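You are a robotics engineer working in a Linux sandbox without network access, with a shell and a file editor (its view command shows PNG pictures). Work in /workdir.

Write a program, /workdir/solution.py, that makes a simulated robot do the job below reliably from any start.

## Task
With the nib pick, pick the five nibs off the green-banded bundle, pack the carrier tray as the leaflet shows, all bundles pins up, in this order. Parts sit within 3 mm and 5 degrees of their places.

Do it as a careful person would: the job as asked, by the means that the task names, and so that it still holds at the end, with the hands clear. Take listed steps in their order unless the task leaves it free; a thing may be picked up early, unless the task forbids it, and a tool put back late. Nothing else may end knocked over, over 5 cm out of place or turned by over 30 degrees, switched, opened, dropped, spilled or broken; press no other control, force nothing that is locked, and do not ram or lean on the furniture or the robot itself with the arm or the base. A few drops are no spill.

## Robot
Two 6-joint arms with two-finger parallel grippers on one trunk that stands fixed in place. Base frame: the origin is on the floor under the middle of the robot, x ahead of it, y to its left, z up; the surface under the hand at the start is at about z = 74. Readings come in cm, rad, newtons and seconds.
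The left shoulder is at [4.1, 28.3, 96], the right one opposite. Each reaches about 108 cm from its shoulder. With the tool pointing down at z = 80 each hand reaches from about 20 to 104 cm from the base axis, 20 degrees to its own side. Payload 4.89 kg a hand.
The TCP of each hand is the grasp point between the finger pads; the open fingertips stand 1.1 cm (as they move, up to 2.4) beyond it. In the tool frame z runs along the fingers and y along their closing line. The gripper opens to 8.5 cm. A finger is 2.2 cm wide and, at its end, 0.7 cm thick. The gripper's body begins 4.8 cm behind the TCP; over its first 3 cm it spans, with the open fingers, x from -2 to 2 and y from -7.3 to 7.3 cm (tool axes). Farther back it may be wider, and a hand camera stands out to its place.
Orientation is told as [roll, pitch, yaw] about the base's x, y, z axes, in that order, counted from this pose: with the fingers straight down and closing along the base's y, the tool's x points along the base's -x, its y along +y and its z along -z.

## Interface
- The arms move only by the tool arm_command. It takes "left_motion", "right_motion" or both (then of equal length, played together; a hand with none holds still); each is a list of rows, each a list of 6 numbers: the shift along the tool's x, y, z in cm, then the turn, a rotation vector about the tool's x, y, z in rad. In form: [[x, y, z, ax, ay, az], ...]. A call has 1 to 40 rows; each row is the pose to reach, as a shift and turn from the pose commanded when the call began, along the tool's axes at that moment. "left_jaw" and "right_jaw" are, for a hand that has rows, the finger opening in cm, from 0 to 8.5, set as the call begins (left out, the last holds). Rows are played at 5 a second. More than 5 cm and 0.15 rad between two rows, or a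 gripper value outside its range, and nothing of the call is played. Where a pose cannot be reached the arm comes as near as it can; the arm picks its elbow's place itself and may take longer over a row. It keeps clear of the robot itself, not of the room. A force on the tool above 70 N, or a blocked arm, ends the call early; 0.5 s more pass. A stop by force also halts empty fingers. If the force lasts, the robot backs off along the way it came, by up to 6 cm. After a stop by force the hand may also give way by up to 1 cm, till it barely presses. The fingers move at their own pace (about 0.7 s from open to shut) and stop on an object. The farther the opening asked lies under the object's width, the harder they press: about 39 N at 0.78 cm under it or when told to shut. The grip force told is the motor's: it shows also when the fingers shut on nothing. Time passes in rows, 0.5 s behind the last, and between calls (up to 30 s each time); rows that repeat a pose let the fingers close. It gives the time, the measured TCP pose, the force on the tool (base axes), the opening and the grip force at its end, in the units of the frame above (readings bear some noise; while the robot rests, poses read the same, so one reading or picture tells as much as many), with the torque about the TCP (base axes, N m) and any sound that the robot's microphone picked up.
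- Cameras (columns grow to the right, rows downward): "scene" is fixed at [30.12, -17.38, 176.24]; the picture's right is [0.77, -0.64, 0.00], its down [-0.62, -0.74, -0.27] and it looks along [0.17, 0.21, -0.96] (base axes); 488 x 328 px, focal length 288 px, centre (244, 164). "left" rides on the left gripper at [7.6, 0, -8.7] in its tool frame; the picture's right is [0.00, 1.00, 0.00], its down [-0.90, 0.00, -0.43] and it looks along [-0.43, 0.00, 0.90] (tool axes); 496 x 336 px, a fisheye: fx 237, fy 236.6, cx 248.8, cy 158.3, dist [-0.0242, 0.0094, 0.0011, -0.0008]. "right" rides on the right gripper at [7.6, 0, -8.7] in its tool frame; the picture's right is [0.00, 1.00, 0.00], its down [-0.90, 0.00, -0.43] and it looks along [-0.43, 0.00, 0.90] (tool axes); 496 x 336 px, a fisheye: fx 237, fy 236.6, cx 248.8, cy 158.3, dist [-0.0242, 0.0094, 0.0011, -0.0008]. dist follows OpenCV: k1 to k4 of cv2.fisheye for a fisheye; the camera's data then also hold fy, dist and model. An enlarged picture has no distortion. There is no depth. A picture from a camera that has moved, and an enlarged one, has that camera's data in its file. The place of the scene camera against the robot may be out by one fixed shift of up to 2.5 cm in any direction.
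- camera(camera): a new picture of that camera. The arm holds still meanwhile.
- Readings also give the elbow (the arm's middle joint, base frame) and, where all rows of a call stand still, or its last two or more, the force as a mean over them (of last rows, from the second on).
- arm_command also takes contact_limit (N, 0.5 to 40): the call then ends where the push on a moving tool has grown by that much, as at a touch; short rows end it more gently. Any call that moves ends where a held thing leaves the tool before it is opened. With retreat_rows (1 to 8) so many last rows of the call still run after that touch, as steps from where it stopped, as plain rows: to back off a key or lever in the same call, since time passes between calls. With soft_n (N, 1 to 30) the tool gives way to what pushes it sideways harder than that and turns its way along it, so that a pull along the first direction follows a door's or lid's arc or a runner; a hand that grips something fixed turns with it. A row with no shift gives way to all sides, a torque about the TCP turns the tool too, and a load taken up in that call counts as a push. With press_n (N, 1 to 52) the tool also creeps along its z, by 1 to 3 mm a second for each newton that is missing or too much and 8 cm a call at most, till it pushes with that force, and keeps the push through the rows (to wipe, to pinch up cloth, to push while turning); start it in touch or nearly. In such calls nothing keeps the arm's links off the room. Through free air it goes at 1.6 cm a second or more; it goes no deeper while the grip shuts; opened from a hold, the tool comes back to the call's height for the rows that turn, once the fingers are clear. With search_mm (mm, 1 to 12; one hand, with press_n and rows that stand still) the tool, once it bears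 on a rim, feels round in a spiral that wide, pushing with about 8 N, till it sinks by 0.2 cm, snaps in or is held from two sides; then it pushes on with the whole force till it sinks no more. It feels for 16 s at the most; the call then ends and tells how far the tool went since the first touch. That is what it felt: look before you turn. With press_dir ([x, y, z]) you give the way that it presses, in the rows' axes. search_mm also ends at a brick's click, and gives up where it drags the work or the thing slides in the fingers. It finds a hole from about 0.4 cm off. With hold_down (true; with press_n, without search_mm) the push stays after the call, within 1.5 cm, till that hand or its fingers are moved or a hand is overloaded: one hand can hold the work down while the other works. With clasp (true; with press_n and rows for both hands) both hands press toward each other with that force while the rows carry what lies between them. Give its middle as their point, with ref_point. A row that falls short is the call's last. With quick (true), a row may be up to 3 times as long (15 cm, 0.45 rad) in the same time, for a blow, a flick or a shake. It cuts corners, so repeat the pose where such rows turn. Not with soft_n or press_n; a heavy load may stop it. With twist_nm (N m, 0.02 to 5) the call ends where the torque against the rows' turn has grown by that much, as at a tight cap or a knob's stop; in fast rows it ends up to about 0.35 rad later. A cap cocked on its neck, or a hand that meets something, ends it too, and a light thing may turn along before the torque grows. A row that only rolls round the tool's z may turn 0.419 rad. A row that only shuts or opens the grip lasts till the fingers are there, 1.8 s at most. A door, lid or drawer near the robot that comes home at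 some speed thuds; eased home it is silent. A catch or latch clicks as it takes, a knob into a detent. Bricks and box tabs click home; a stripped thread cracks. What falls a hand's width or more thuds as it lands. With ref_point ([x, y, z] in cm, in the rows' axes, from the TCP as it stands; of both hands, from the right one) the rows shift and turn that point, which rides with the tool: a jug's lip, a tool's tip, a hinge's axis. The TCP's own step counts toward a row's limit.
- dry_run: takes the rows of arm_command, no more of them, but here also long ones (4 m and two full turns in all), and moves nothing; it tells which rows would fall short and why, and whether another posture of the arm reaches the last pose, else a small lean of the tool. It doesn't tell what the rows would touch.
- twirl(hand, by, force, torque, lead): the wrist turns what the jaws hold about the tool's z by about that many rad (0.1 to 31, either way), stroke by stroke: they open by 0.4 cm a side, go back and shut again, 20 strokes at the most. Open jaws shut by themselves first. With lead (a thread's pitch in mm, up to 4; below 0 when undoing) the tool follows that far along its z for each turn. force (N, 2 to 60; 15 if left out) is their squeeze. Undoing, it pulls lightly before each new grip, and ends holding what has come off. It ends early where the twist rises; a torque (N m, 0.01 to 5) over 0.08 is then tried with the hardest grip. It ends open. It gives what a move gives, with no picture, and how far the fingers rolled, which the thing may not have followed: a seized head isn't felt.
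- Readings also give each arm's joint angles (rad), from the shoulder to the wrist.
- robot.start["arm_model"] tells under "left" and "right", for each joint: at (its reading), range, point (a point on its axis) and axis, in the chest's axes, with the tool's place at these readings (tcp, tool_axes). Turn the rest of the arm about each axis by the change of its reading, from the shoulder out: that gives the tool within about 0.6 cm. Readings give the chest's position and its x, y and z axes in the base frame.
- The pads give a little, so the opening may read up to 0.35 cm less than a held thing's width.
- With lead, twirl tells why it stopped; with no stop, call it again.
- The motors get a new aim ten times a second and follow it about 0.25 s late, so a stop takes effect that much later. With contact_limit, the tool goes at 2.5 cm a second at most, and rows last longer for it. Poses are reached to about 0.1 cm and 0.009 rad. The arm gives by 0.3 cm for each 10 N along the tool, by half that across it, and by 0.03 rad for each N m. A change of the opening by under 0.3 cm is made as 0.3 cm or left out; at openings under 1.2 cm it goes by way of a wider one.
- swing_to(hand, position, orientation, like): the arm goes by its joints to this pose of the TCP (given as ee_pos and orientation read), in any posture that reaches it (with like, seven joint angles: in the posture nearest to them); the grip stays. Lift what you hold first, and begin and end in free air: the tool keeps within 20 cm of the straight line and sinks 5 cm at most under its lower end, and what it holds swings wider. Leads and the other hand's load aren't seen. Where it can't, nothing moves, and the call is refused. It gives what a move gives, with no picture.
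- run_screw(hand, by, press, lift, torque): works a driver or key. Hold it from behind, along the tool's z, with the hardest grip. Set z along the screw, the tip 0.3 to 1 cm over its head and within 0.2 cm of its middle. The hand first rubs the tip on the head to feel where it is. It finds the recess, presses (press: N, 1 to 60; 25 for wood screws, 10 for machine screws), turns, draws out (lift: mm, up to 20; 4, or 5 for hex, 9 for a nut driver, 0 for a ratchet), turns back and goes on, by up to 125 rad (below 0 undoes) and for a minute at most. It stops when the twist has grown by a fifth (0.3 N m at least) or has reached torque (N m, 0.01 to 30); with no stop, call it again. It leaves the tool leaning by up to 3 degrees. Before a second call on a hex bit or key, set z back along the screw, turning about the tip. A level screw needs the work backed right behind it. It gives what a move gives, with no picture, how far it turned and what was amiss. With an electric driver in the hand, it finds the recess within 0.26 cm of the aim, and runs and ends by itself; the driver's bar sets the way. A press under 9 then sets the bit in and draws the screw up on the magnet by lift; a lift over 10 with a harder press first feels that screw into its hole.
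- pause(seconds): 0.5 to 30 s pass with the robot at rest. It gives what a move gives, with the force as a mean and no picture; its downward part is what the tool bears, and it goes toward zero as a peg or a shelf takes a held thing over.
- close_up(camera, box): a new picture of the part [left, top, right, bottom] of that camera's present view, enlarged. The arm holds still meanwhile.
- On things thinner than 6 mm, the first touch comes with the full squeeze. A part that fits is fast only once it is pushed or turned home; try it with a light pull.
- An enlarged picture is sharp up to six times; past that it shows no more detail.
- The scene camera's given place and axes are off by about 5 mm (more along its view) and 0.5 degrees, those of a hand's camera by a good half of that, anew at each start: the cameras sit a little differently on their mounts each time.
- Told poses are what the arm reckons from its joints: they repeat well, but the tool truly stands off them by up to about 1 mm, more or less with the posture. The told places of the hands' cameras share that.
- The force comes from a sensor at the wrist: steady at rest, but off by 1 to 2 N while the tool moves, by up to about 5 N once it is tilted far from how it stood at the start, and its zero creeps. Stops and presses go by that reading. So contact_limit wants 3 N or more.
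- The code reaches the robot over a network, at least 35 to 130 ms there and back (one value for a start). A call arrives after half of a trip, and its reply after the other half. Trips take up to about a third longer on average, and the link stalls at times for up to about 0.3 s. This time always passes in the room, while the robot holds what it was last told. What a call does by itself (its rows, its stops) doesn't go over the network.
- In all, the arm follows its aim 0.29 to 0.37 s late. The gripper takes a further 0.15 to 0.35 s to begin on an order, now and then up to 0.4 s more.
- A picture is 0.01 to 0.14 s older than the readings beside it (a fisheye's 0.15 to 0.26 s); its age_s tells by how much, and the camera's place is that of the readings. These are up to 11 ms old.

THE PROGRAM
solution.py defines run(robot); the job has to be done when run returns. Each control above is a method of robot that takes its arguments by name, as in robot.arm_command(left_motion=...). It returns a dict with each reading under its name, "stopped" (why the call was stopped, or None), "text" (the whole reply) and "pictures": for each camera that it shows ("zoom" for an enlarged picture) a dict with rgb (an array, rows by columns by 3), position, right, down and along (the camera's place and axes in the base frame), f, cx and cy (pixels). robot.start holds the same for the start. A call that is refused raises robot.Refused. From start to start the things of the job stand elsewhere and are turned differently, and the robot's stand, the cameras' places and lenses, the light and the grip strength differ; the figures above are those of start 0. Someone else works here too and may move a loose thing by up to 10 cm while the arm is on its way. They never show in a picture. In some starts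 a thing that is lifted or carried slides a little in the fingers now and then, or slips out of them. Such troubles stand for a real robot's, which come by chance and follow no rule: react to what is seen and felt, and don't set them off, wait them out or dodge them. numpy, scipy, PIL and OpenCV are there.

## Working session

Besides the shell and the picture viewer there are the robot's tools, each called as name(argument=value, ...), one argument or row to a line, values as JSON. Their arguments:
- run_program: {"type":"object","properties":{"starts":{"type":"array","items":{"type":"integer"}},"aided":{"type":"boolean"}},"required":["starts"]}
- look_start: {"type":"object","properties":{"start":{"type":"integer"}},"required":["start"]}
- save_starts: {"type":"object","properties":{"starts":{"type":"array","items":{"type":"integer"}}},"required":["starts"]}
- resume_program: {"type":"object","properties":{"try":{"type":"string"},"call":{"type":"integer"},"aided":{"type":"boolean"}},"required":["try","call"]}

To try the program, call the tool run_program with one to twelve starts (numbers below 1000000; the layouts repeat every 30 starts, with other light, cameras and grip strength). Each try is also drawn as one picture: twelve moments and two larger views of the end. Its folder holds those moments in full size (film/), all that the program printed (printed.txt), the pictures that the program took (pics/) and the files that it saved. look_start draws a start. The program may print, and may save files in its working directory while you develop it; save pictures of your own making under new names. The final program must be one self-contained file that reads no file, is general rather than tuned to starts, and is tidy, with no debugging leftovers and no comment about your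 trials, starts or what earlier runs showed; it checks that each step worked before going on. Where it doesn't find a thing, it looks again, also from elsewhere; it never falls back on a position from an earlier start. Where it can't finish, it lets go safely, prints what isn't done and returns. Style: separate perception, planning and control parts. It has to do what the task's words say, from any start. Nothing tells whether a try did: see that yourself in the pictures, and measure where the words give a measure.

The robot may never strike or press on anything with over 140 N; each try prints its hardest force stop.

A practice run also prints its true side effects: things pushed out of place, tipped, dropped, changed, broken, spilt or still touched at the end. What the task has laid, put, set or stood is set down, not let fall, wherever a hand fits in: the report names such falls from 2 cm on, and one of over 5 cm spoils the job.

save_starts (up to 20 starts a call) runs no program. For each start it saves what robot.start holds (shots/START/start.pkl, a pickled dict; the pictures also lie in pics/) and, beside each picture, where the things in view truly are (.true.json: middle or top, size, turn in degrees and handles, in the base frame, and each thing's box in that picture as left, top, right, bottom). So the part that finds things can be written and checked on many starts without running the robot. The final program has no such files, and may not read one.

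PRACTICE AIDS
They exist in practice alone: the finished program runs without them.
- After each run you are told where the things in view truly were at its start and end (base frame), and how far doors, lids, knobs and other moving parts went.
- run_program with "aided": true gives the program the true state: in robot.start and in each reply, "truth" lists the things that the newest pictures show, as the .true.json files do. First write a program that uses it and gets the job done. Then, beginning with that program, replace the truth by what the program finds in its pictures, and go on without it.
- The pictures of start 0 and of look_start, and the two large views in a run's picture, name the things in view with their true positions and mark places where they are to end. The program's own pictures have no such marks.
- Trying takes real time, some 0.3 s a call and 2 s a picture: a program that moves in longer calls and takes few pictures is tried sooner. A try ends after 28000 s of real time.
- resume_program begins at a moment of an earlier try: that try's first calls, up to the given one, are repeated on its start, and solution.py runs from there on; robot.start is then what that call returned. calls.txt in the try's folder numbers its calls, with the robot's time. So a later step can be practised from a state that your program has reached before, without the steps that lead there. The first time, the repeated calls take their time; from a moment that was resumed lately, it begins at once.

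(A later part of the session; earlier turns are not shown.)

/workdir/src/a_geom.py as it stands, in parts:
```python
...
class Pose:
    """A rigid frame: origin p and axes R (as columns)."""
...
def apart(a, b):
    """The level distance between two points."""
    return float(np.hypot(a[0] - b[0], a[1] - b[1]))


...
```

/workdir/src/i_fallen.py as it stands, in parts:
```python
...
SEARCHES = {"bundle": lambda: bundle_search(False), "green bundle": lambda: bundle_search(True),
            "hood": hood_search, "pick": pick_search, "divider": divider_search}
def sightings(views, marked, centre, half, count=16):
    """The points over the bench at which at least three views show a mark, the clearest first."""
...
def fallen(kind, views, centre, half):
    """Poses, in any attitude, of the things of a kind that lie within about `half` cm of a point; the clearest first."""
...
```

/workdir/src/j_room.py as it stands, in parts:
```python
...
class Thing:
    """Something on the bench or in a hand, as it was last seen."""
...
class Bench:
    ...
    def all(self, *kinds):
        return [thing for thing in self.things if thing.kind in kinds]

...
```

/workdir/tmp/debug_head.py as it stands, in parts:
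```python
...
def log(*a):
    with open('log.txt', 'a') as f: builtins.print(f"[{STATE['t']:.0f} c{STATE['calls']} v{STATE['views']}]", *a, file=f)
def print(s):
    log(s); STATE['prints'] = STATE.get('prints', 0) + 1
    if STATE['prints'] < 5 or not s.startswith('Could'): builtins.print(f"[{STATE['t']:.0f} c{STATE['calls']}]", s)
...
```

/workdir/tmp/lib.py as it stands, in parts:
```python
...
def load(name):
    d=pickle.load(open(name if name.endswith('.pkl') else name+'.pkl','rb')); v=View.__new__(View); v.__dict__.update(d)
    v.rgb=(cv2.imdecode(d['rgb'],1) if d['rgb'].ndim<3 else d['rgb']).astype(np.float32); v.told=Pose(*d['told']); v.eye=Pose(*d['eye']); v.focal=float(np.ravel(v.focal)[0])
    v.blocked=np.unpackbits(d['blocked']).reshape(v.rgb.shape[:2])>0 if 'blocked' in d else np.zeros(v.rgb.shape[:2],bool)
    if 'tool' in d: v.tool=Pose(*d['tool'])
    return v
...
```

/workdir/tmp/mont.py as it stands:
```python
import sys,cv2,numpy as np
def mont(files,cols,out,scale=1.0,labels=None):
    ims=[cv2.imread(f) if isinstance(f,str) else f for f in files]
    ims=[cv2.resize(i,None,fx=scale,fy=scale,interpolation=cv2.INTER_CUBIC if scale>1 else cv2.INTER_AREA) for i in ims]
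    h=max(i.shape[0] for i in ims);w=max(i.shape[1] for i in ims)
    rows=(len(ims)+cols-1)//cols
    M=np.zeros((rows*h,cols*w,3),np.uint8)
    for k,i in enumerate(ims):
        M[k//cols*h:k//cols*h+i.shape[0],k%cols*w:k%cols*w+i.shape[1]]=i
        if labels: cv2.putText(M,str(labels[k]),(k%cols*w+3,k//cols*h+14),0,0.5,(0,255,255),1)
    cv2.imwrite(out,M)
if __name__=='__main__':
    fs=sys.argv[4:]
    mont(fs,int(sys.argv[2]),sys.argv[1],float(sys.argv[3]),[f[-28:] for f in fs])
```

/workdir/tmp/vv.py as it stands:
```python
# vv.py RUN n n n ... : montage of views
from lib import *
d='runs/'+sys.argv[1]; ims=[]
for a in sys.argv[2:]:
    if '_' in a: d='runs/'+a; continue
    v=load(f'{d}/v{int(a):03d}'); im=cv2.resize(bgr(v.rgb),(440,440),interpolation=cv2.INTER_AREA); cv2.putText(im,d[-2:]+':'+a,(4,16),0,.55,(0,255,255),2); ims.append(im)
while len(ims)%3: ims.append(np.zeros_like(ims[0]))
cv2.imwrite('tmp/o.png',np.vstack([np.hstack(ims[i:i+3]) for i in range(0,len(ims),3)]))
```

View /workdir/tmp/o.png

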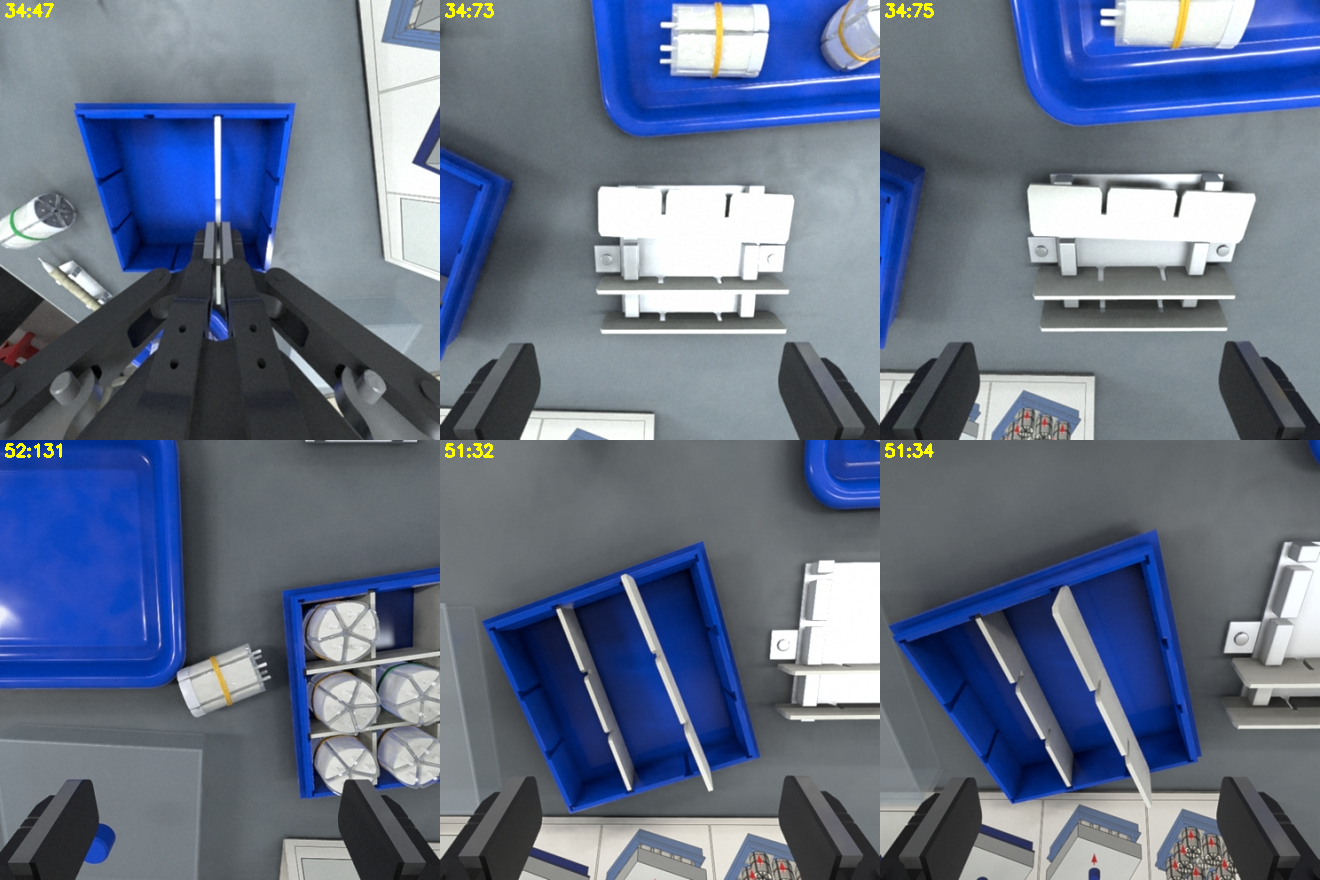

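```bash
cd /workdir && f(){ grep -v "^\[.*\] fallen" runs/024_start$1/log.txt | cut -c1-200 | awk -F'[[ ]' "\$2>=$2" | grep -vE "  at |refit|inserted|seen tray" | head -$3; echo; }; f 34 776 16; f 48 370 24; f 58 224 44
```

```text
[776 c282 v88] gap 3.75
[788 c286 v88]    reply left stopped in row 14 (left hand): CONTACT [-0.023 -0.033 -0.75 ] [-0.4 -0.1  0.7] 3.75 []
[788 c286 v88] set down divider [71.623 47.687 74.15 ] -0.11
[817 c299 v92] round divider LEVEL [71.6 47.7 74.1] t90 (err 0.07 t90) STEREO [71.6 47.7 74.2] t89 (err 0.06 t90) [71.6 47.7 74.2] t89 (err 0.06 t90)
[817 c299 v92] looked for divider [71.599 47.71  76.   ] 0.0 [([77.1, 34.1, 76.1], 0), ([73.7, 33.9, 76.1], 0), ([71.6, 47.7, 74.1], 0)]
[817 c299 v92] take divider [71.557 47.703 74.15 ] [77.857 47.708 76.391] [ 0.  0. -1.] 5.35
[837 c302 v93]   seen divider [71.52 47.69 74.15] change [-0.03 -0.01  0.  ] [ 0. -0.  0.] vs truth [-0.08 -0.01  0.05] yaw -179.9/0.0 tilt 90.0/90
[843 c304 v93]    reply left stopped in row 21 (left hand): CONTACT [ 0.064 -0.059 -0.35 ] [0.  0.7 0.7] 5.32 []
[846 c306 v93] gap 3.81
[856 c311 v93] Could not yet fit the dividers: the divider slipped out of the left hand.
[870 c319 v97] round divider LEVEL STEREO
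[870 c319 v97] looked for divider [62.482 25.26  76.   ] 0.0 [([77.1, 34.1, 76.1], 0), ([73.7, 33.9, 76.1], 0)]
[901 c327 v101] round divider LEVEL STEREO
[901 c327 v101] looked for divider [70.482 25.26  76.   ] 0.0 [([77.1, 34.1, 76.1], 0), ([73.7, 33.9, 76.1], 0), ([71.3, 7.7, 76.3], 0)]
[932 c335 v105] round divider LEVEL STEREO
[932 c335 v105] looked for divider [62.482 33.26  76.   ] 0.0 [([77.1, 34.1, 76.1], 0), ([73.7, 33.9, 76.1], 0)]

[372 c163 v56] gap 0.29
[379 c167 v56] Could not yet fit the dividers: the divider slipped out of the left hand.
[399 c175 v60] round divider LEVEL STEREO [82.6 20.3 75.9] t93 (err 0.14 t90)
[399 c175 v60] looked for divider [82.838 13.355 76.   ] 0.0 [([82.6, 20.3, 75.9], 1), ([80.5, -2.6, 76.3], 0), ([77.3, -1.1, 76.3], 0)]
[399 c175 v60] take divider [82.649 20.305 75.933] [82.763 16.465 78.379] [-0.054 -0.17  -0.984] 5.35
[426 c179 v60] gap 3.83
[436 c182 v60]    reply left stopped in row 10 (left hand): the arm was blocked (forearm on something outside); the commanded pose is now the measured one [ 1.33  -0.753 -0.158] [-0.6  0.3 -2. ] 3.83 
[436 c182 v60] Could not yet fit the dividers: the left hand was stopped on its way: stopped in row 10 (left hand): the arm was blocked (forearm on something outside); the commanded pose is now the me
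[445 c184 v60]    reply left stopped in row 18 (left hand): the arm was blocked (forearm on something outside); the commanded pose is now the measured one [ -0.008 -14.451   0.368] [-1.1  0.8 -2.2] 3.
[445 c184 v60] Could not yet fit the dividers: the left hand was stopped on its way: stopped in row 18 (left hand): the arm was blocked (forearm on something outside); the commanded pose is now the me
[456 c186 v60]    reply left stopped in row 27 (left hand): the arm was blocked (forearm on something outside); the commanded pose is now the measured one [  0.031 -10.055   0.404] [-0.8  0.9 -1.9] 3.
[456 c186 v60] Could not yet fit the dividers: the left hand was stopped on its way: stopped in row 27 (left hand): the arm was blocked (forearm on something outside); the commanded pose is now the me
[468 c188 v60]    reply left stopped in row 27 (left hand): the arm was blocked (forearm on something outside); the commanded pose is now the measured one [ -0.03  -10.042   0.304] [-0.7  0.8 -2.4] 3.
[468 c188 v60] Could not yet fit the dividers: the left hand was stopped on its way: stopped in row 27 (left hand): the arm was blocked (forearm on something outside); the commanded pose is now the me
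[479 c190 v60]    reply left stopped in row 27 (left hand): the arm was blocked (forearm on something outside); the commanded pose is now the measured one [ -0.029 -10.125   0.344] [-0.6  0.8 -2.1] 3.
[479 c190 v60] Could not yet fit the dividers: the left hand was stopped on its way: stopped in row 27 (left hand): the arm was blocked (forearm on something outside); the commanded pose is now the me
[491 c192 v60]    reply left stopped in row 27 (left hand): the arm was blocked (forearm on something outside); the commanded pose is now the measured one [-0.049 -9.666  0.384] [ 0.   1.  -2.2] 3.8 [
[491 c192 v60] Could not yet fit the dividers: the left hand was stopped on its way: stopped in row 27 (left hand): the arm was blocked (forearm on something outside); the commanded pose is now the me
[502 c194 v60]    reply left stopped in row 28 (left hand): the arm was blocked (forearm on something outside); the commanded pose is now the measured one [-0.039 -9.671  0.334] [-0.9  0.4 -2.4] 3.8 [
[502 c194 v60] Could not yet fit the dividers: the left hand was stopped on its way: stopped in row 28 (left hand): the arm was blocked (forearm on something outside); the commanded pose is now the me
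[514 c196 v60]    reply left stopped in row 28 (left hand): the arm was blocked (forearm on something outside); the commanded pose is now the measured one [-0.143 -9.702  0.227] [-0.7  0.2 -1.7] 3.8 [
[514 c196 v60] Could not yet fit the dividers: the left hand was stopped on its way: stopped in row 28 (left hand): the arm was blocked (forearm on something outside); the commanded pose is now the me
[526 c198 v60]    reply left stopped in row 27 (left hand): the arm was blocked (forearm on something outside); the commanded pose is now the measured one [-0.03  -9.755  0.264] [-0.5  0.6 -2.2] 3.8 [
[537 c200 v60]    reply left stopped in row 27 (left hand): the arm was blocked (forearm on something outside); the commanded pose is now the measured one [-0.099 -9.761  0.364] [-0.3  0.8 -2.4] 3.8 [

[224 c101 v34] Could not yet fit the dividers: the divider slipped out of the left hand.
[244 c109 v38] round divider LEVEL STEREO
[244 c109 v38] looked for divider [85.026 15.388 76.   ] 0.0 [([87.2, 28.9, 76.1], 0), ([83.4, 29.1, 76.1], 0), ([81.1, 1.4, 76.3], 0)]
[274 c117 v42] round divider LEVEL STEREO
[274 c117 v42] looked for divider [93.026 15.388 76.   ] 0.0 [([87.2, 28.9, 76.1], 0), ([83.4, 29.1, 76.1], 0)]
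[308 c125 v46] round divider LEVEL STEREO
[308 c125 v46] looked for divider [85.026 23.388 76.   ] 0.0 [([87.2, 28.9, 76.1], 0), ([83.4, 29.1, 76.1], 0)]
[337 c133 v50] round divider LEVEL STEREO
[337 c133 v50] looked for divider [77.026 15.388 76.   ] 0.0 [([87.2, 28.9, 76.1], 0), ([83.4, 29.1, 76.1], 0), ([81.1, 1.4, 76.3], 0)]
[366 c141 v54] round divider LEVEL STEREO
[366 c141 v54] looked for divider [85.026  7.388 76.   ] 0.0 [([81.1, 1.4, 76.3], 0)]
[423 c159 v62] round divider LEVEL STEREO
[423 c159 v62] looked for divider [82.95 25.3  76.  ] 0.0 [([87.2, 28.9, 76.1], 0), ([83.4, 29.1, 76.1], 0)]
[453 c167 v66] round divider LEVEL [93.7 15.1 76.1] t180 (err 7.28 t32) STEREO [87.6 19.1 75.7] t32 (err 0.08 t32) [87.6 19.1 75.7] t32 (err 0.08 t32)
[453 c167 v66] looked for divider [90.95 25.3  76.  ] 0.0 [([87.2, 28.9, 76.1], 0), ([83.4, 29.1, 76.1], 0), ([87.6, 19.1, 75.7], 1)]
[453 c167 v66] take divider [87.636 19.066 75.725] [86.234 19.34  78.008] [ 0.521 -0.102 -0.848] 1.85
[484 c172 v66] gap 0.27
[505 c178 v66]    reply left stopped in row 16 (left hand): CONTACT [ 0.073 -0.102 -0.853] [-0.1 -0.1 -0.7] 0.27 []
[505 c178 v66] set down divider [84.626 16.086 75.9  ] 0.03
[532 c190 v70] round divider LEVEL [84.5 16.  76.1] t0 (err 0.33 t0) STEREO
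[532 c190 v70] looked for divider [84.76  16.147 76.   ] 0.0 [([87.2, 28.9, 76.1], 0), ([83.4, 29.1, 76.1], 0), ([81.1, 1.4, 76.3], 0), ([84.5, 16.0, 76.1], 0)]
[532 c190 v70] take divider [84.532 15.994 76.1  ] [84.532 15.994 78.893] [ 0.  0. -1.] 1.85
[549 c192 v71] Could not yet fit the dividers: the divider is not where it was.
[567 c200 v75] round divider LEVEL [84.6 15.9 76.1] t0 (err 0.35 t0) STEREO
[567 c200 v75] looked for divider [84.532 15.994 76.   ] 0.0 [([87.2, 28.9, 76.1], 0), ([83.4, 29.1, 76.1], 0), ([81.1, 1.4, 76.3], 0), ([84.6, 15.9, 76.1], 0)]
[567 c200 v75] take divider [84.6   15.928 76.1  ] [84.6   15.928 78.893] [ 0.  0. -1.] 1.85
[580 c202 v76] Could not yet fit the dividers: the divider is not where it was.
[597 c210 v80] round divider LEVEL [84.6 16.3 76.1] t0 (err 0.22 t0) STEREO
[597 c210 v80] looked for divider [84.6   15.928 76.   ] 0.0 [([87.2, 28.9, 76.1], 0), ([83.4, 29.1, 76.1], 0), ([81.1, 1.4, 76.3], 0), ([84.6, 16.3, 76.1], 0)]
[597 c210 v80] take divider [84.646 16.263 76.1  ] [84.646 16.263 78.893] [ 0.  0. -1.] 1.85
[613 c212 v81]   seen divider [84.73 16.23 75.9 ] change [ 0.09 -0.04 -0.2 ] [0. 0. 0.] vs truth [ 0.03  0.03 -0.  ] yaw 149.9/150.0 tilt 0.0/0
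[621 c215 v81] gap 0.27
[628 c219 v82]   seen divider [76.27  2.46 81.78] change [ 0.02  0.01 -0.  ] [ 0.1 -0.2  0.1] vs truth [ 0.07  0.06 -0.02] yaw 79.1/79.0 tilt 0.3/0
[636 c222 v83]    reply left stopped in row 29 (left hand): CONTACT [-0.     0.046 -0.83 ] [-0.4 -0.1  0.8] 0.27 []
[636 c222 v83] lowered divider 0.02
[643 c228 v85]   seen divider [76.19  2.36 76.3 ] change [ 0.01 -0.    0.  ] [ 0.   0.  -0.1] vs truth [-0.01  0.06  0.  ] yaw 79.1/79.0 tilt 0.0/0
[643 c228 v85] misfit divider 0.01
[643 c228 v85] take divider [83.438 29.123 76.1  ] [83.438 29.123 78.893] [ 0.  0. -1.] 1.85
[646 c230 v86] Could not yet fit the dividers: the divider is not where it was.
[666 c238 v90] round divider LEVEL [83.8 28.9 76.1] t180 (err 0.23 t180) STEREO
[666 c238 v90] looked for divider [83.438 29.123 76.   ] 0.0 [([87.2, 28.9, 76.1], 0), ([83.8, 28.9, 76.1], 0)]
[666 c238 v90] take divider [83.768 28.919 76.1  ] [83.768 28.919 78.893] [ 0.  0. -1.] 1.85
[684 c240 v91]   seen divider [83.73 29.05 75.9 ] change [-0.04  0.13 -0.2 ] [0. 0. 0.] vs truth [ 0.03  0.05 -0.4 ] yaw 90.0/-90.0 tilt 0.0/180
[691 c243 v91] gap 0.27
```

```bash
cd /workdir && f(){ grep -v "^\[.*\] fallen" runs/024_start$1/log.txt | cut -c1-170 | awk -F'[[ ]' "\$2>=$2" | grep -vE "  at |refit|inserted|seen tray|looked" | head -$3; echo; }; f 58 691 24; ls runs/024_start48/film; grep -n "" runs/024_start48/calls.txt | sed -n 180,186p | cut -c1-300
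```

```text
[691 c243 v91] gap 0.27
[698 c247 v91] Could not yet fit the dividers: the divider slipped out of the left hand.
[717 c255 v95] round divider LEVEL [84.3 28.3 76.1] t180 (err 1.12 t172) STEREO
[717 c255 v95] take divider [84.293 28.329 76.1  ] [84.293 28.329 78.893] [ 0.  0. -1.] 1.85
[730 c257 v96]   seen divider [84.16 27.56 75.9 ] change [-0.13 -0.77 -0.2 ] [ 0.   0.  -0.5] vs truth [ 0.16 -0.04 -1.  ] yaw 84.4/-94.0 tilt 0.0/172
[730 c257 v96] take divider [84.16  27.564 75.9  ] [84.16  27.564 78.693] [ 0.  0. -1.] 1.85
[732 c259 v97]   seen divider [84.14 27.39 75.9 ] change [-0.02 -0.17  0.  ] [0.  0.  0.2] vs truth [ 0.14 -0.21 -1.  ] yaw 84.3/-94.0 tilt 0.0/172
[740 c262 v97] gap 0.31
[748 c266 v98]   seen divider [78.82  4.44 81.93] change [-0.34  0.08 -0.02] [-0.1 -0.1 -0.1] vs truth [-0.18  0.04 -1.07] yaw 169.3/-11.0 tilt 0.2/171
[755 c269 v99]    reply left stopped in row 21 (left hand): CONTACT [-0.033  0.032 -2.4  ] [0.5 0.  1.8] 0.27 []
[759 c271 v99]    reply left stopped in row 8 (left hand): CONTACT [-0.036 -0.044 -2.64 ] [ 0.7 -0.1 -0.2] 0.27 []
[763 c273 v99]    reply left stopped in row 12 (left hand): CONTACT [ 0.034  0.024 -2.31 ] [0.6 0.1 0. ] 0.27 []
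[768 c275 v99]    reply left stopped in row 10 (left hand): CONTACT [-0.087  0.04  -2.3  ] [ 1.   0.3 -0.3] 0.27 []
[772 c277 v99]    reply left stopped in row 8 (left hand): CONTACT [ 0.113 -0.024 -2.58 ] [ 0.8 -0.3  0.4] 0.27 []
[776 c279 v99]    reply left stopped in row 10 (left hand): CONTACT [-0.035  0.027 -2.5  ] [0.5 0.7 0.4] 0.27 []
[781 c281 v99]    reply left stopped in row 12 (left hand): CONTACT [-0.063 -0.069 -2.35 ] [ 0.2 -0.2 -0.1] 0.27 []
[785 c283 v99]    reply left stopped in row 9 (left hand): CONTACT [-0.008  0.088 -2.47 ] [ 0.4  0.3 -0.2] 0.27 []
[789 c285 v99]    reply left stopped in row 10 (left hand): CONTACT [-0.028 -0.02  -2.53 ] [ 0.3 -0.3 -1.1] 0.27 []
[789 c285 v99] lowered divider 1.64
[791 c286 v99] Could not yet fit the dividers: the divider does not go into its place.
[806 c290 v99] set down divider [82.063 14.812 75.9  ] -0.27
[811 c293 v99] take divider [82.134 14.756 75.9  ] [82.134 14.756 78.693] [-0. -0. -1.] 1.8500000000000003
[819 c296 v100]   seen divider [82.32 14.8  75.9 ] change [ 0.18  0.04 -0.  ] [-0.  -0.   0.1] vs truth [ 0.02  0.1  -0.  ] yaw -30.0/150.0 tilt 0.0/179
[826 c299 v100] gap 0.27

00_0s.png
01_28s.png
02_51s.png
03_86s.png
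04_112s.png
05_149s.png
06_178s.png
07_243s.png
08_293s.png
09_365s.png
10_445s.png
11_553s.png
180:180 427.4 s arm_command
181:181 433.9 s arm_command
182:182 436.5 s arm_command
183:183 440.4 s arm_command
184:184 445.3 s arm_command
185:185 449.8 s arm_command
186:186 456.5 s arm_command
```

View /workdir/runs/024_start48/film.png

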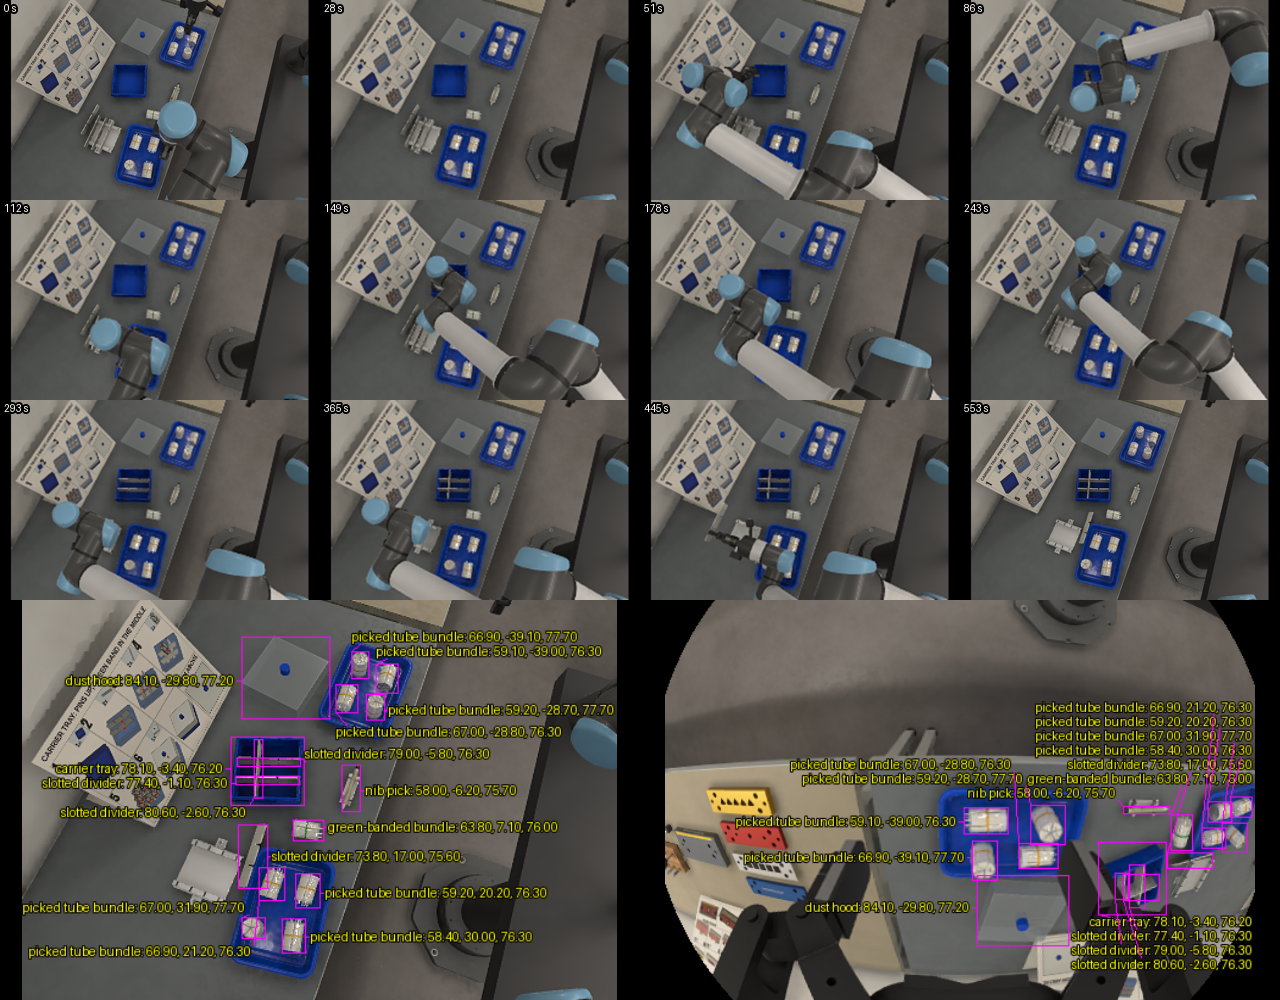

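```bash
cd /workdir && cat > tmp/slides.py <<'EOF'
import re,glob,sys,numpy as np
for d in sorted(glob.glob('runs/02[0-9]_start*')):
    try: L=open(d+'/log.txt').read().split('\n')
    except: continue
    o=[];n=0
    for a,b in zip(L,L[1:]):
        if 'refit_held' in a:
            m=re.search(r'seen ([a-z ]+) \[(.*?)\] change \[(.*?)\] \[(.*?)\] vs truth \[(.*?)\]',b); n+=1
            if not m: o.append('FAIL '+a[:45]); continue
            c=np.array(m[3].split(),float); t=np.array(m[5].split(),float); k=m[1]; r=np.array(m[4].split(),float)
            if k=='hood': t[2]+=3.25
            if np.linalg.norm(c)>.5 or np.linalg.norm(t)>.5: o.append(f"{k[:3]} c{c} r{np.abs(r).max():.0f} t{t.round(1)}")
    s=[re.search(r'the ([a-z ]+) slipped',a)[1][:3] for a,b in zip(L,L[1:]) if 'slipped' in a and 'dropping_fly:28' not in b.split('>')[-1]]
    print(d[5:],n,'slips',s,'; '.join(o)[:330])
EOF
python3 tmp/slides.py
```

```text
020_start10 28 slips ['gre'] div c[0.02 0.06 0.02] r0 t[0.  0.  0.9]
020_start13 20 slips [] 
020_start17 20 slips ['div'] FAIL [553 c277 v73] refit_held green bundle 0.89
020_start18 20 slips [] 
020_start19 7 slips [] 
020_start24 20 slips [] 
020_start26 21 slips [] div c[0.06 0.55 0.01] r0 t[ 0.1  0.  -0.5]
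020_start28 21 slips ['bun'] 
020_start3 20 slips [] FAIL [497 c267 v70] refit_held green bundle 0.95
020_start6 20 slips [] FAIL [603 c299 v75] refit_held green bundle 0.88
020_start7 28 slips [] FAIL [486 c242 v68] refit_held green bundle 0.95
020_start8 20 slips [] 
021_start41 20 slips ['gre', 'bun', 'bun'] 
021_start42 20 slips [] FAIL [568 c295 v77] refit_held bundle 0.92
021_start44 20 slips [] 
021_start46 20 slips ['div', 'div'] FAIL [561 c286 v74] refit_held green bundle 0.94
021_start51 17 slips ['bun', 'bun'] FAIL [498 c255 v68] refit_held green bundle 0.99; FAIL [531 c272 v73] refit_held bundle 0.95
021_start52 23 slips ['gre', 'bun', 'hoo'] div c[-0.28 -0.16 -0.  ] r0 t[-0.4 -0.2  1.1]; FAIL [769 c375 v79] refit_held green bundle 0.95
021_start53 20 slips ['gre'] 
021_start55 20 slips [] FAIL [499 c255 v68] refit_held green bundle 0.95
021_start57 20 slips ['bun'] 
021_start66 27 slips [] 
021_start77 21 slips [] div c[0.01 0.04 0.  ] r0 t[-0.7 -0.1 -0. ]
021_start79 20 slips ['div'] 
022_start30 0 slips ['gre', 'pic'] 
022_start31 6 slips ['pic'] 
022_start34 7 slips ['pic', 'div'] 
022_start35 20 slips ['gre', 'pic', 'div', 'div', 'bun', 'bun', 'bun', 'bun'] 
022_start39 7 slips ['gre', 'div'] 
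022_start42 6 slips ['pic'] 
022_start43 6 slips ['div'] 
022_start48 14 slips ['gre', 'pic', 'div', 'div'] 
022_start51 0 slips ['gre', 'pic'] 
022_start52 13 slips ['pic', 'gre', 'div'] 
022_start57 15 slips ['gre', 'pic'] pic c[-0.01  3.61 -1.84] r50 t[-0.   5.5 -1.4]; pic c[-0.03  1.43 -0.7 ] r9 t[-0.   6.9 -2. ]; pic c[-0.04 -0.02 -0.02] r0 t[-0.1  6.9 -2. ]; pic c[-0.01  0.01  0.02] r0 t[-0.1  6.9 -2. ]; pic c[-0.03  0.04 -0.02] r0 t[-0.   6.9 -2.1]; pic c[-0.01 -0.    0.01] r0 t[-0.   6.9 -2. ]; pic c[-0.01 -0.01 -0.04] r0 t[-0.   6.9 -2.1]; 
022_start58 7 slips ['pic', 'div', 'div'] 
023_start30 14 slips ['gre', 'gre', 'bun', 'bun', 'bun', 'bun', 'bun', 'bun', 'hoo'] FAIL [463 c215 v54] refit_held green bundle 0.93
023_start31 13 slips ['gre', 'bun', 'bun', 'bun', 'bun', 'bun', 'bun', 'bun', 'bun', 'hoo'] 
023_start34 13 slips ['gre', 'bun', 'bun', 'bun', 'bun', 'bun', 'bun', 'bun', 'hoo'] 
023_start35 8 slips ['gre', 'bun', 'bun'] 
023_start39 11 slips ['bun', 'bun', 'bun', 'bun', 'bun', 'bun', 'bun'] div c[ 0.07 -0.09 -0.02] r0 t[ 0.  -0.1  1.1]
023_start42 4 slips ['gre'] 
023_start43 13 slips ['gre', 'bun', 'bun', 'bun', 'bun', 'bun', 'bun', 'bun', 'bun', 'hoo'] 
023_start48 14 slips ['gre', 'bun', 'bun', 'bun', 'bun', 'bun', 'bun', 'bun', 'hoo'] bun c[-0.24 -0.46 -1.33] r7 t[0.1 0.1 0.1]
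023_start51 7 slips ['div', 'bun', 'bun', 'bun', 'bun'] div c[-0.04  0.05  0.01] r0 t[-0.   0.   0.5]; FAIL [362 c167 v50] refit_held green bundle 0.96; bun c[-0.04  0.12 -0.61] r2 t[ 0.  -0.1 -0. ]
023_start52 13 slips ['bun', 'bun', 'bun', 'bun', 'bun', 'bun', 'hoo'] 
023_start57 14 slips ['div', 'gre', 'bun', 'bun', 'bun', 'bun', 'bun', 'bun', 'hoo'] 
023_start58 17 slips ['gre', 'bun', 'bun', 'bun', 'bun', 'bun'] FAIL [447 c199 v55] refit_held green bundle 0.95; FAIL [538 c241 v63] refit_held bundle 0.95; bun c[-0.47  0.77  0.21] r7 t[ 0.   0.  -0.1]; FAIL [1014 c454 v121] refit_held bundle 0.76; FAIL [1054 c470 v123] refit_held bundle 0.76; FAIL [1094 c486 v125] refit_held bundle 0.76; FAIL [1134 c502 v127] refit_held bundle 0.71; FAIL 
024_start30 7 slips [] 
024_start31 16 slips ['bun'] 
024_start34 2 slips ['div', 'div', 'div'] div c[-0.03  0.06 -0.02] r0 t[0.  0.1 1.4]
024_start35 15 slips [] FAIL [418 c198 v59] refit_held green bundle 0.95
024_start39 17 slips [] div c[ 0.07 -0.07 -0.02] r0 t[ 0.  -0.1  1.3]; FAIL [663 c291 v72] refit_held bundle 0.93
024_start42 14 slips [] 
024_start43 14 slips ['bun'] FAIL [389 c187 v55] refit_held green bundle 0.95
024_start48 3 slips [] 
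024_start51 1 slips [] 
024_start52 12 slips ['bun'] FAIL [326 c154 v48] refit_held green bundle 0.92
024_start57 14 slips [] 
024_start58 4 slips [] div c[-0.34  0.08 -0.02] r0 t[-0.2  0.  -1.1]
```

```bash
cd /workdir && cat > tmp/sets2.py <<'EOF'
# all look rounds of some runs, with the truth of the things that the bench did not know
from lib import *
import re
NAMES = {"bundle": "picked tube bundle", "green bundle": "green-banded bundle", "divider": "slotted divider", "pick": "nib pick", "hood": "dust hood"}
S=[]
for d in sorted(sum((glob.glob(f'runs/{r}_start*') for r in sys.argv[1:]),[])):
    L=open(d+'/log.txt').read().split('\n')
    for a,b in zip(L,L[1:]):
        m=re.match(r'\[(\d+) c(\d+) v(\d+)\] round ([a-z ]+) LEVEL',a)
        if not m: continue
        n=int(m[3]); kind=m[4]; pt=np.array(re.search(r'looked for [a-z ]+\[(.*?)\]',b)[1].split(),float)
        T={}
        for k in range(n-3,n+1):
            v=pickle.load(open(f'{d}/v{k:03d}.pkl','rb'))
            for t in v['truth']:
                if t['name']==NAMES[kind]: T[tuple(t['centre'])]=t
        known=[Thing(k,Pose(p,R)).middle for k,p,R,lost,_,_ in v['things'] if k==kind and not lost]
        new=[t for c,t in T.items() if all(np.linalg.norm(np.array(c)-p)>(1.2 if kind!='hood' else 9) for p in known)]
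        if new:
            t=min(new,key=lambda t:apart(t['centre'],pt))
            if apart(t['centre'],pt)<13: S.append((d,kind,list(range(n-3,n+1)),t,pt))
pickle.dump(S,open('tmp/sets2.pkl','wb'))
for i,s in enumerate(S):
    if s[1]=='divider': print(i,s[0][5:],s[2][0],s[3]['centre'],s[3]['yaw'],s[3]['tilt'],round(apart(s[3]['centre'],s[4]),1))
print(collections.Counter(s[1] for s in S))
EOF
python3 tmp/sets2.py 024
```

```text
0 024_start30 32 [68.9, 22.3, 75.9] -95.0 90 1.7
1 024_start30 36 [68.9, 22.3, 75.9] -95.0 90 9.3
2 024_start30 40 [61.2, 8.7, 74.1] 30.0 90 0.1
3 024_start30 51 [73.2, 12.7, 75.9] -156.0 179 3.0
6 024_start31 37 [81.2, 25.4, 75.9] -90.0 90 7.1
7 024_start31 41 [81.2, 25.4, 75.9] -90.0 90 11.5
8 024_start31 45 [81.2, 25.4, 75.9] -90.0 90 1.6
9 024_start31 49 [81.2, 25.4, 75.9] -90.0 90 9.8
10 024_start31 53 [79.5, 25.4, 75.9] -90.0 90 1.7
11 024_start31 57 [79.5, 25.4, 75.9] -90.0 90 9.7
12 024_start31 61 [82.4, 37.4, 74.1] 180.0 90 0.0
22 024_start34 49 [77.3, 15.7, 77.5] -119.0 89 1.8
23 024_start34 53 [77.3, 15.7, 77.5] -119.0 89 6.4
24 024_start34 57 [77.1, 22.6, 74.1] -169.0 90 4.4
25 024_start34 62 [77.2, 22.5, 74.1] -169.0 90 0.1
26 024_start34 73 [68.1, 34.2, 75.9] -93.0 90 3.3
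27 024_start34 77 [68.1, 34.2, 75.9] -93.0 90 10.3
28 024_start34 81 [68.6, 34.2, 75.9] -93.0 90 0.5
29 024_start34 85 [68.6, 34.2, 75.9] -93.0 90 7.5
30 024_start34 89 [71.6, 47.7, 74.1] 0.0 90 0.0
31 024_start34 94 [65.0, 30.0, 76.4] -3.0 90 5.4
32 024_start34 98 [65.0, 30.0, 76.4] -3.0 90 7.2
33 024_start34 102 [65.0, 30.0, 76.4] -3.0 90 4.1
34 024_start34 106 [65.0, 30.0, 76.4] -3.0 90 11.5
35 024_start34 110 [65.0, 30.0, 76.4] -3.0 90 13.0
36 024_start34 118 [65.0, 30.0, 76.4] -3.0 90 7.2
44 024_start39 41 [68.4, 5.5, 75.9] 1.0 0 7.9
71 024_start48 31 [79.7, 12.0, 75.9] -47.0 0 3.6
72 024_start48 52 [87.1, 24.0, 76.3] -90.0 180 0.9
73 024_start48 57 [82.6, 20.3, 75.8] -90.0 90 6.9
74 024_start51 32 [74.3, 7.5, 80.2] -158.0 3 0.9
75 024_start51 36 [74.3, 7.5, 80.2] -158.0 3 8.2
76 024_start51 40 [77.2, 24.0, 76.3] -90.0 175 5.9
77 024_start51 44 [77.1, 24.1, 76.3] -90.0 180 6.2
78 024_start51 48 [77.1, 24.1, 76.3] -90.0 180 7.9
79 024_start51 52 [77.2, 24.2, 76.3] -90.0 175 7.9
102 024_start58 35 [87.6, 19.0, 75.7] -101.0 32 4.4
103 024_start58 39 [87.6, 19.0, 75.7] -101.0 32 6.5
104 024_start58 43 [87.6, 19.0, 75.7] -101.0 32 5.1
105 024_start58 47 [87.6, 19.0, 75.7] -101.0 32 11.2
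106 024_start58 51 [87.6, 19.0, 75.7] -101.0 32 11.9
107 024_start58 59 [87.6, 19.0, 75.7] -101.0 32 7.8
108 024_start58 63 [87.6, 19.0, 75.7] -101.0 32 7.1
109 024_start58 67 [84.7, 16.2, 75.9] 150.0 0 0.1
110 024_start58 72 [84.7, 16.2, 75.9] 150.0 0 0.3
111 024_start58 77 [84.7, 16.2, 75.9] 150.0 0 0.3
112 024_start58 87 [83.7, 29.0, 76.3] -90.0 180 0.3
113 024_start58 92 [84.0, 27.6, 76.9] -94.0 172 5.0
114 024_start58 106 [80.7, 17.6, 75.1] -57.0 86 7.1
115 024_start58 119 [80.7, 17.6, 75.1] -57.0 86 12.7
116 024_start58 123 [80.7, 17.6, 75.1] -57.0 86 10.8
117 024_start58 128 [80.7, 17.6, 75.1] -57.0 86 0.2
118 024_start58 133 [80.7, 17.6, 75.1] -57.0 86 12.8
119 024_start58 145 [80.7, 17.6, 75.1] -57.0 86 5.5
Counter({'divider': 54, 'bundle': 46, 'hood': 18, 'green bundle': 2})
```

```bash
cd /workdir && cat > tmp/tg.py <<'EOF'
# recall of the search for fallen things on sets2
from lib import *
import lib,time,multiprocessing as mp; lib.log=lambda *a:None
S=pickle.load(open('tmp/sets2.pkl','rb'))
MID={'bundle':[0,0,3.39],'green bundle':[0,0,3.39],'hood':[0,0,3.2]}
def one(i):
    d,kind,ns,T,c=S[i]; views=[load(f'{d}/v{n:03d}') for n in ns]; C=np.array(T['centre'])
    t=time.time(); F=lib.fallen(kind,views,c,12); t=time.time()-t
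    se=lib.SEARCHES[kind](); P=lib.sightings(views,se.marked,c,12,200) if kind=='divider' else []
    rank=[k for k,p in enumerate(P) if np.linalg.norm(p-C)<3.2 and abs(p[2]-C[2])<1.2][:3]
    errs=[round(float(np.linalg.norm(p(MID.get(kind,[0,0,0]))-C)),2) for p in F]
    return f"{i} {d[5:]} {kind} t{T['tilt']} z{C[2]} off {apart(C,c):.0f} {'OK ' if errs and min(errs)<.6 else 'MISS'} {errs} rank {rank} {t:.0f}s"
if __name__=='__main__':
    cv2.setNumThreads(1)
    ids=[int(a) for a in sys.argv[1:]] if sys.argv[1].isdigit() else [i for i,s in enumerate(S) if s[1]==sys.argv[1]]
    with mp.Pool(2) as p:
        for r in p.imap(one,ids): print(r,flush=True)
EOF
OMP_NUM_THREADS=1 python3 tmp/tg.py 0 1 3 6 8 10 22 26 28 31 33 36 44 73 74 102 104 108 113 114 117 119; python3 tmp/vv.py 024_start34 94 95 96 024_start58 128 129 130 35 36 37
```

```text
0 024_start30 divider t90 z75.9 off 2 MISS [] rank [30, 32] 9s
1 024_start30 divider t90 z75.9 off 9 OK  [0.23, 0.23] rank [7, 8, 26] 13s
3 024_start30 divider t179 z75.9 off 3 MISS [] rank [104, 111] 11s
6 024_start31 divider t90 z75.9 off 7 MISS [] rank [29, 32] 12s
8 024_start31 divider t90 z75.9 off 2 MISS [] rank [23, 25, 110] 10s
10 024_start31 divider t90 z75.9 off 2 MISS [] rank [23, 25, 116] 12s
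22 024_start34 divider t89 z77.5 off 2 MISS [] rank [42, 82] 9s
26 024_start34 divider t90 z75.9 off 3 MISS [] rank [34, 35] 11s
28 024_start34 divider t90 z75.9 off 0 MISS [] rank [42, 45] 10s
31 024_start34 divider t90 z76.4 off 5 MISS [] rank [21] 11s
33 024_start34 divider t90 z76.4 off 4 MISS [] rank [41, 60, 96] 9s
36 024_start34 divider t90 z76.4 off 7 MISS [] rank [22, 35, 51] 9s
44 024_start39 divider t0 z75.9 off 8 MISS [] rank [25, 30, 31] 11s
73 024_start48 divider t90 z75.8 off 7 OK  [0.14] rank [14, 23, 24] 12s
74 024_start51 divider t3 z80.2 off 1 MISS [] rank [85, 136] 13s
102 024_start58 divider t32 z75.7 off 4 MISS [] rank [34] 12s
104 024_start58 divider t32 z75.7 off 5 MISS [] rank [33, 44] 12s
108 024_start58 divider t32 z75.7 off 7 OK  [0.08] rank [8, 53] 12s
113 024_start58 divider t172 z76.9 off 5 MISS [] rank [] 10s
114 024_start58 divider t86 z75.1 off 7 MISS [] rank [10, 37] 10s
117 024_start58 divider t86 z75.1 off 0 OK  [0.07, 0.07] rank [11, 14, 31] 15s
119 024_start58 divider t86 z75.1 off 6 OK  [0.12] rank [15, 23] 12s
```

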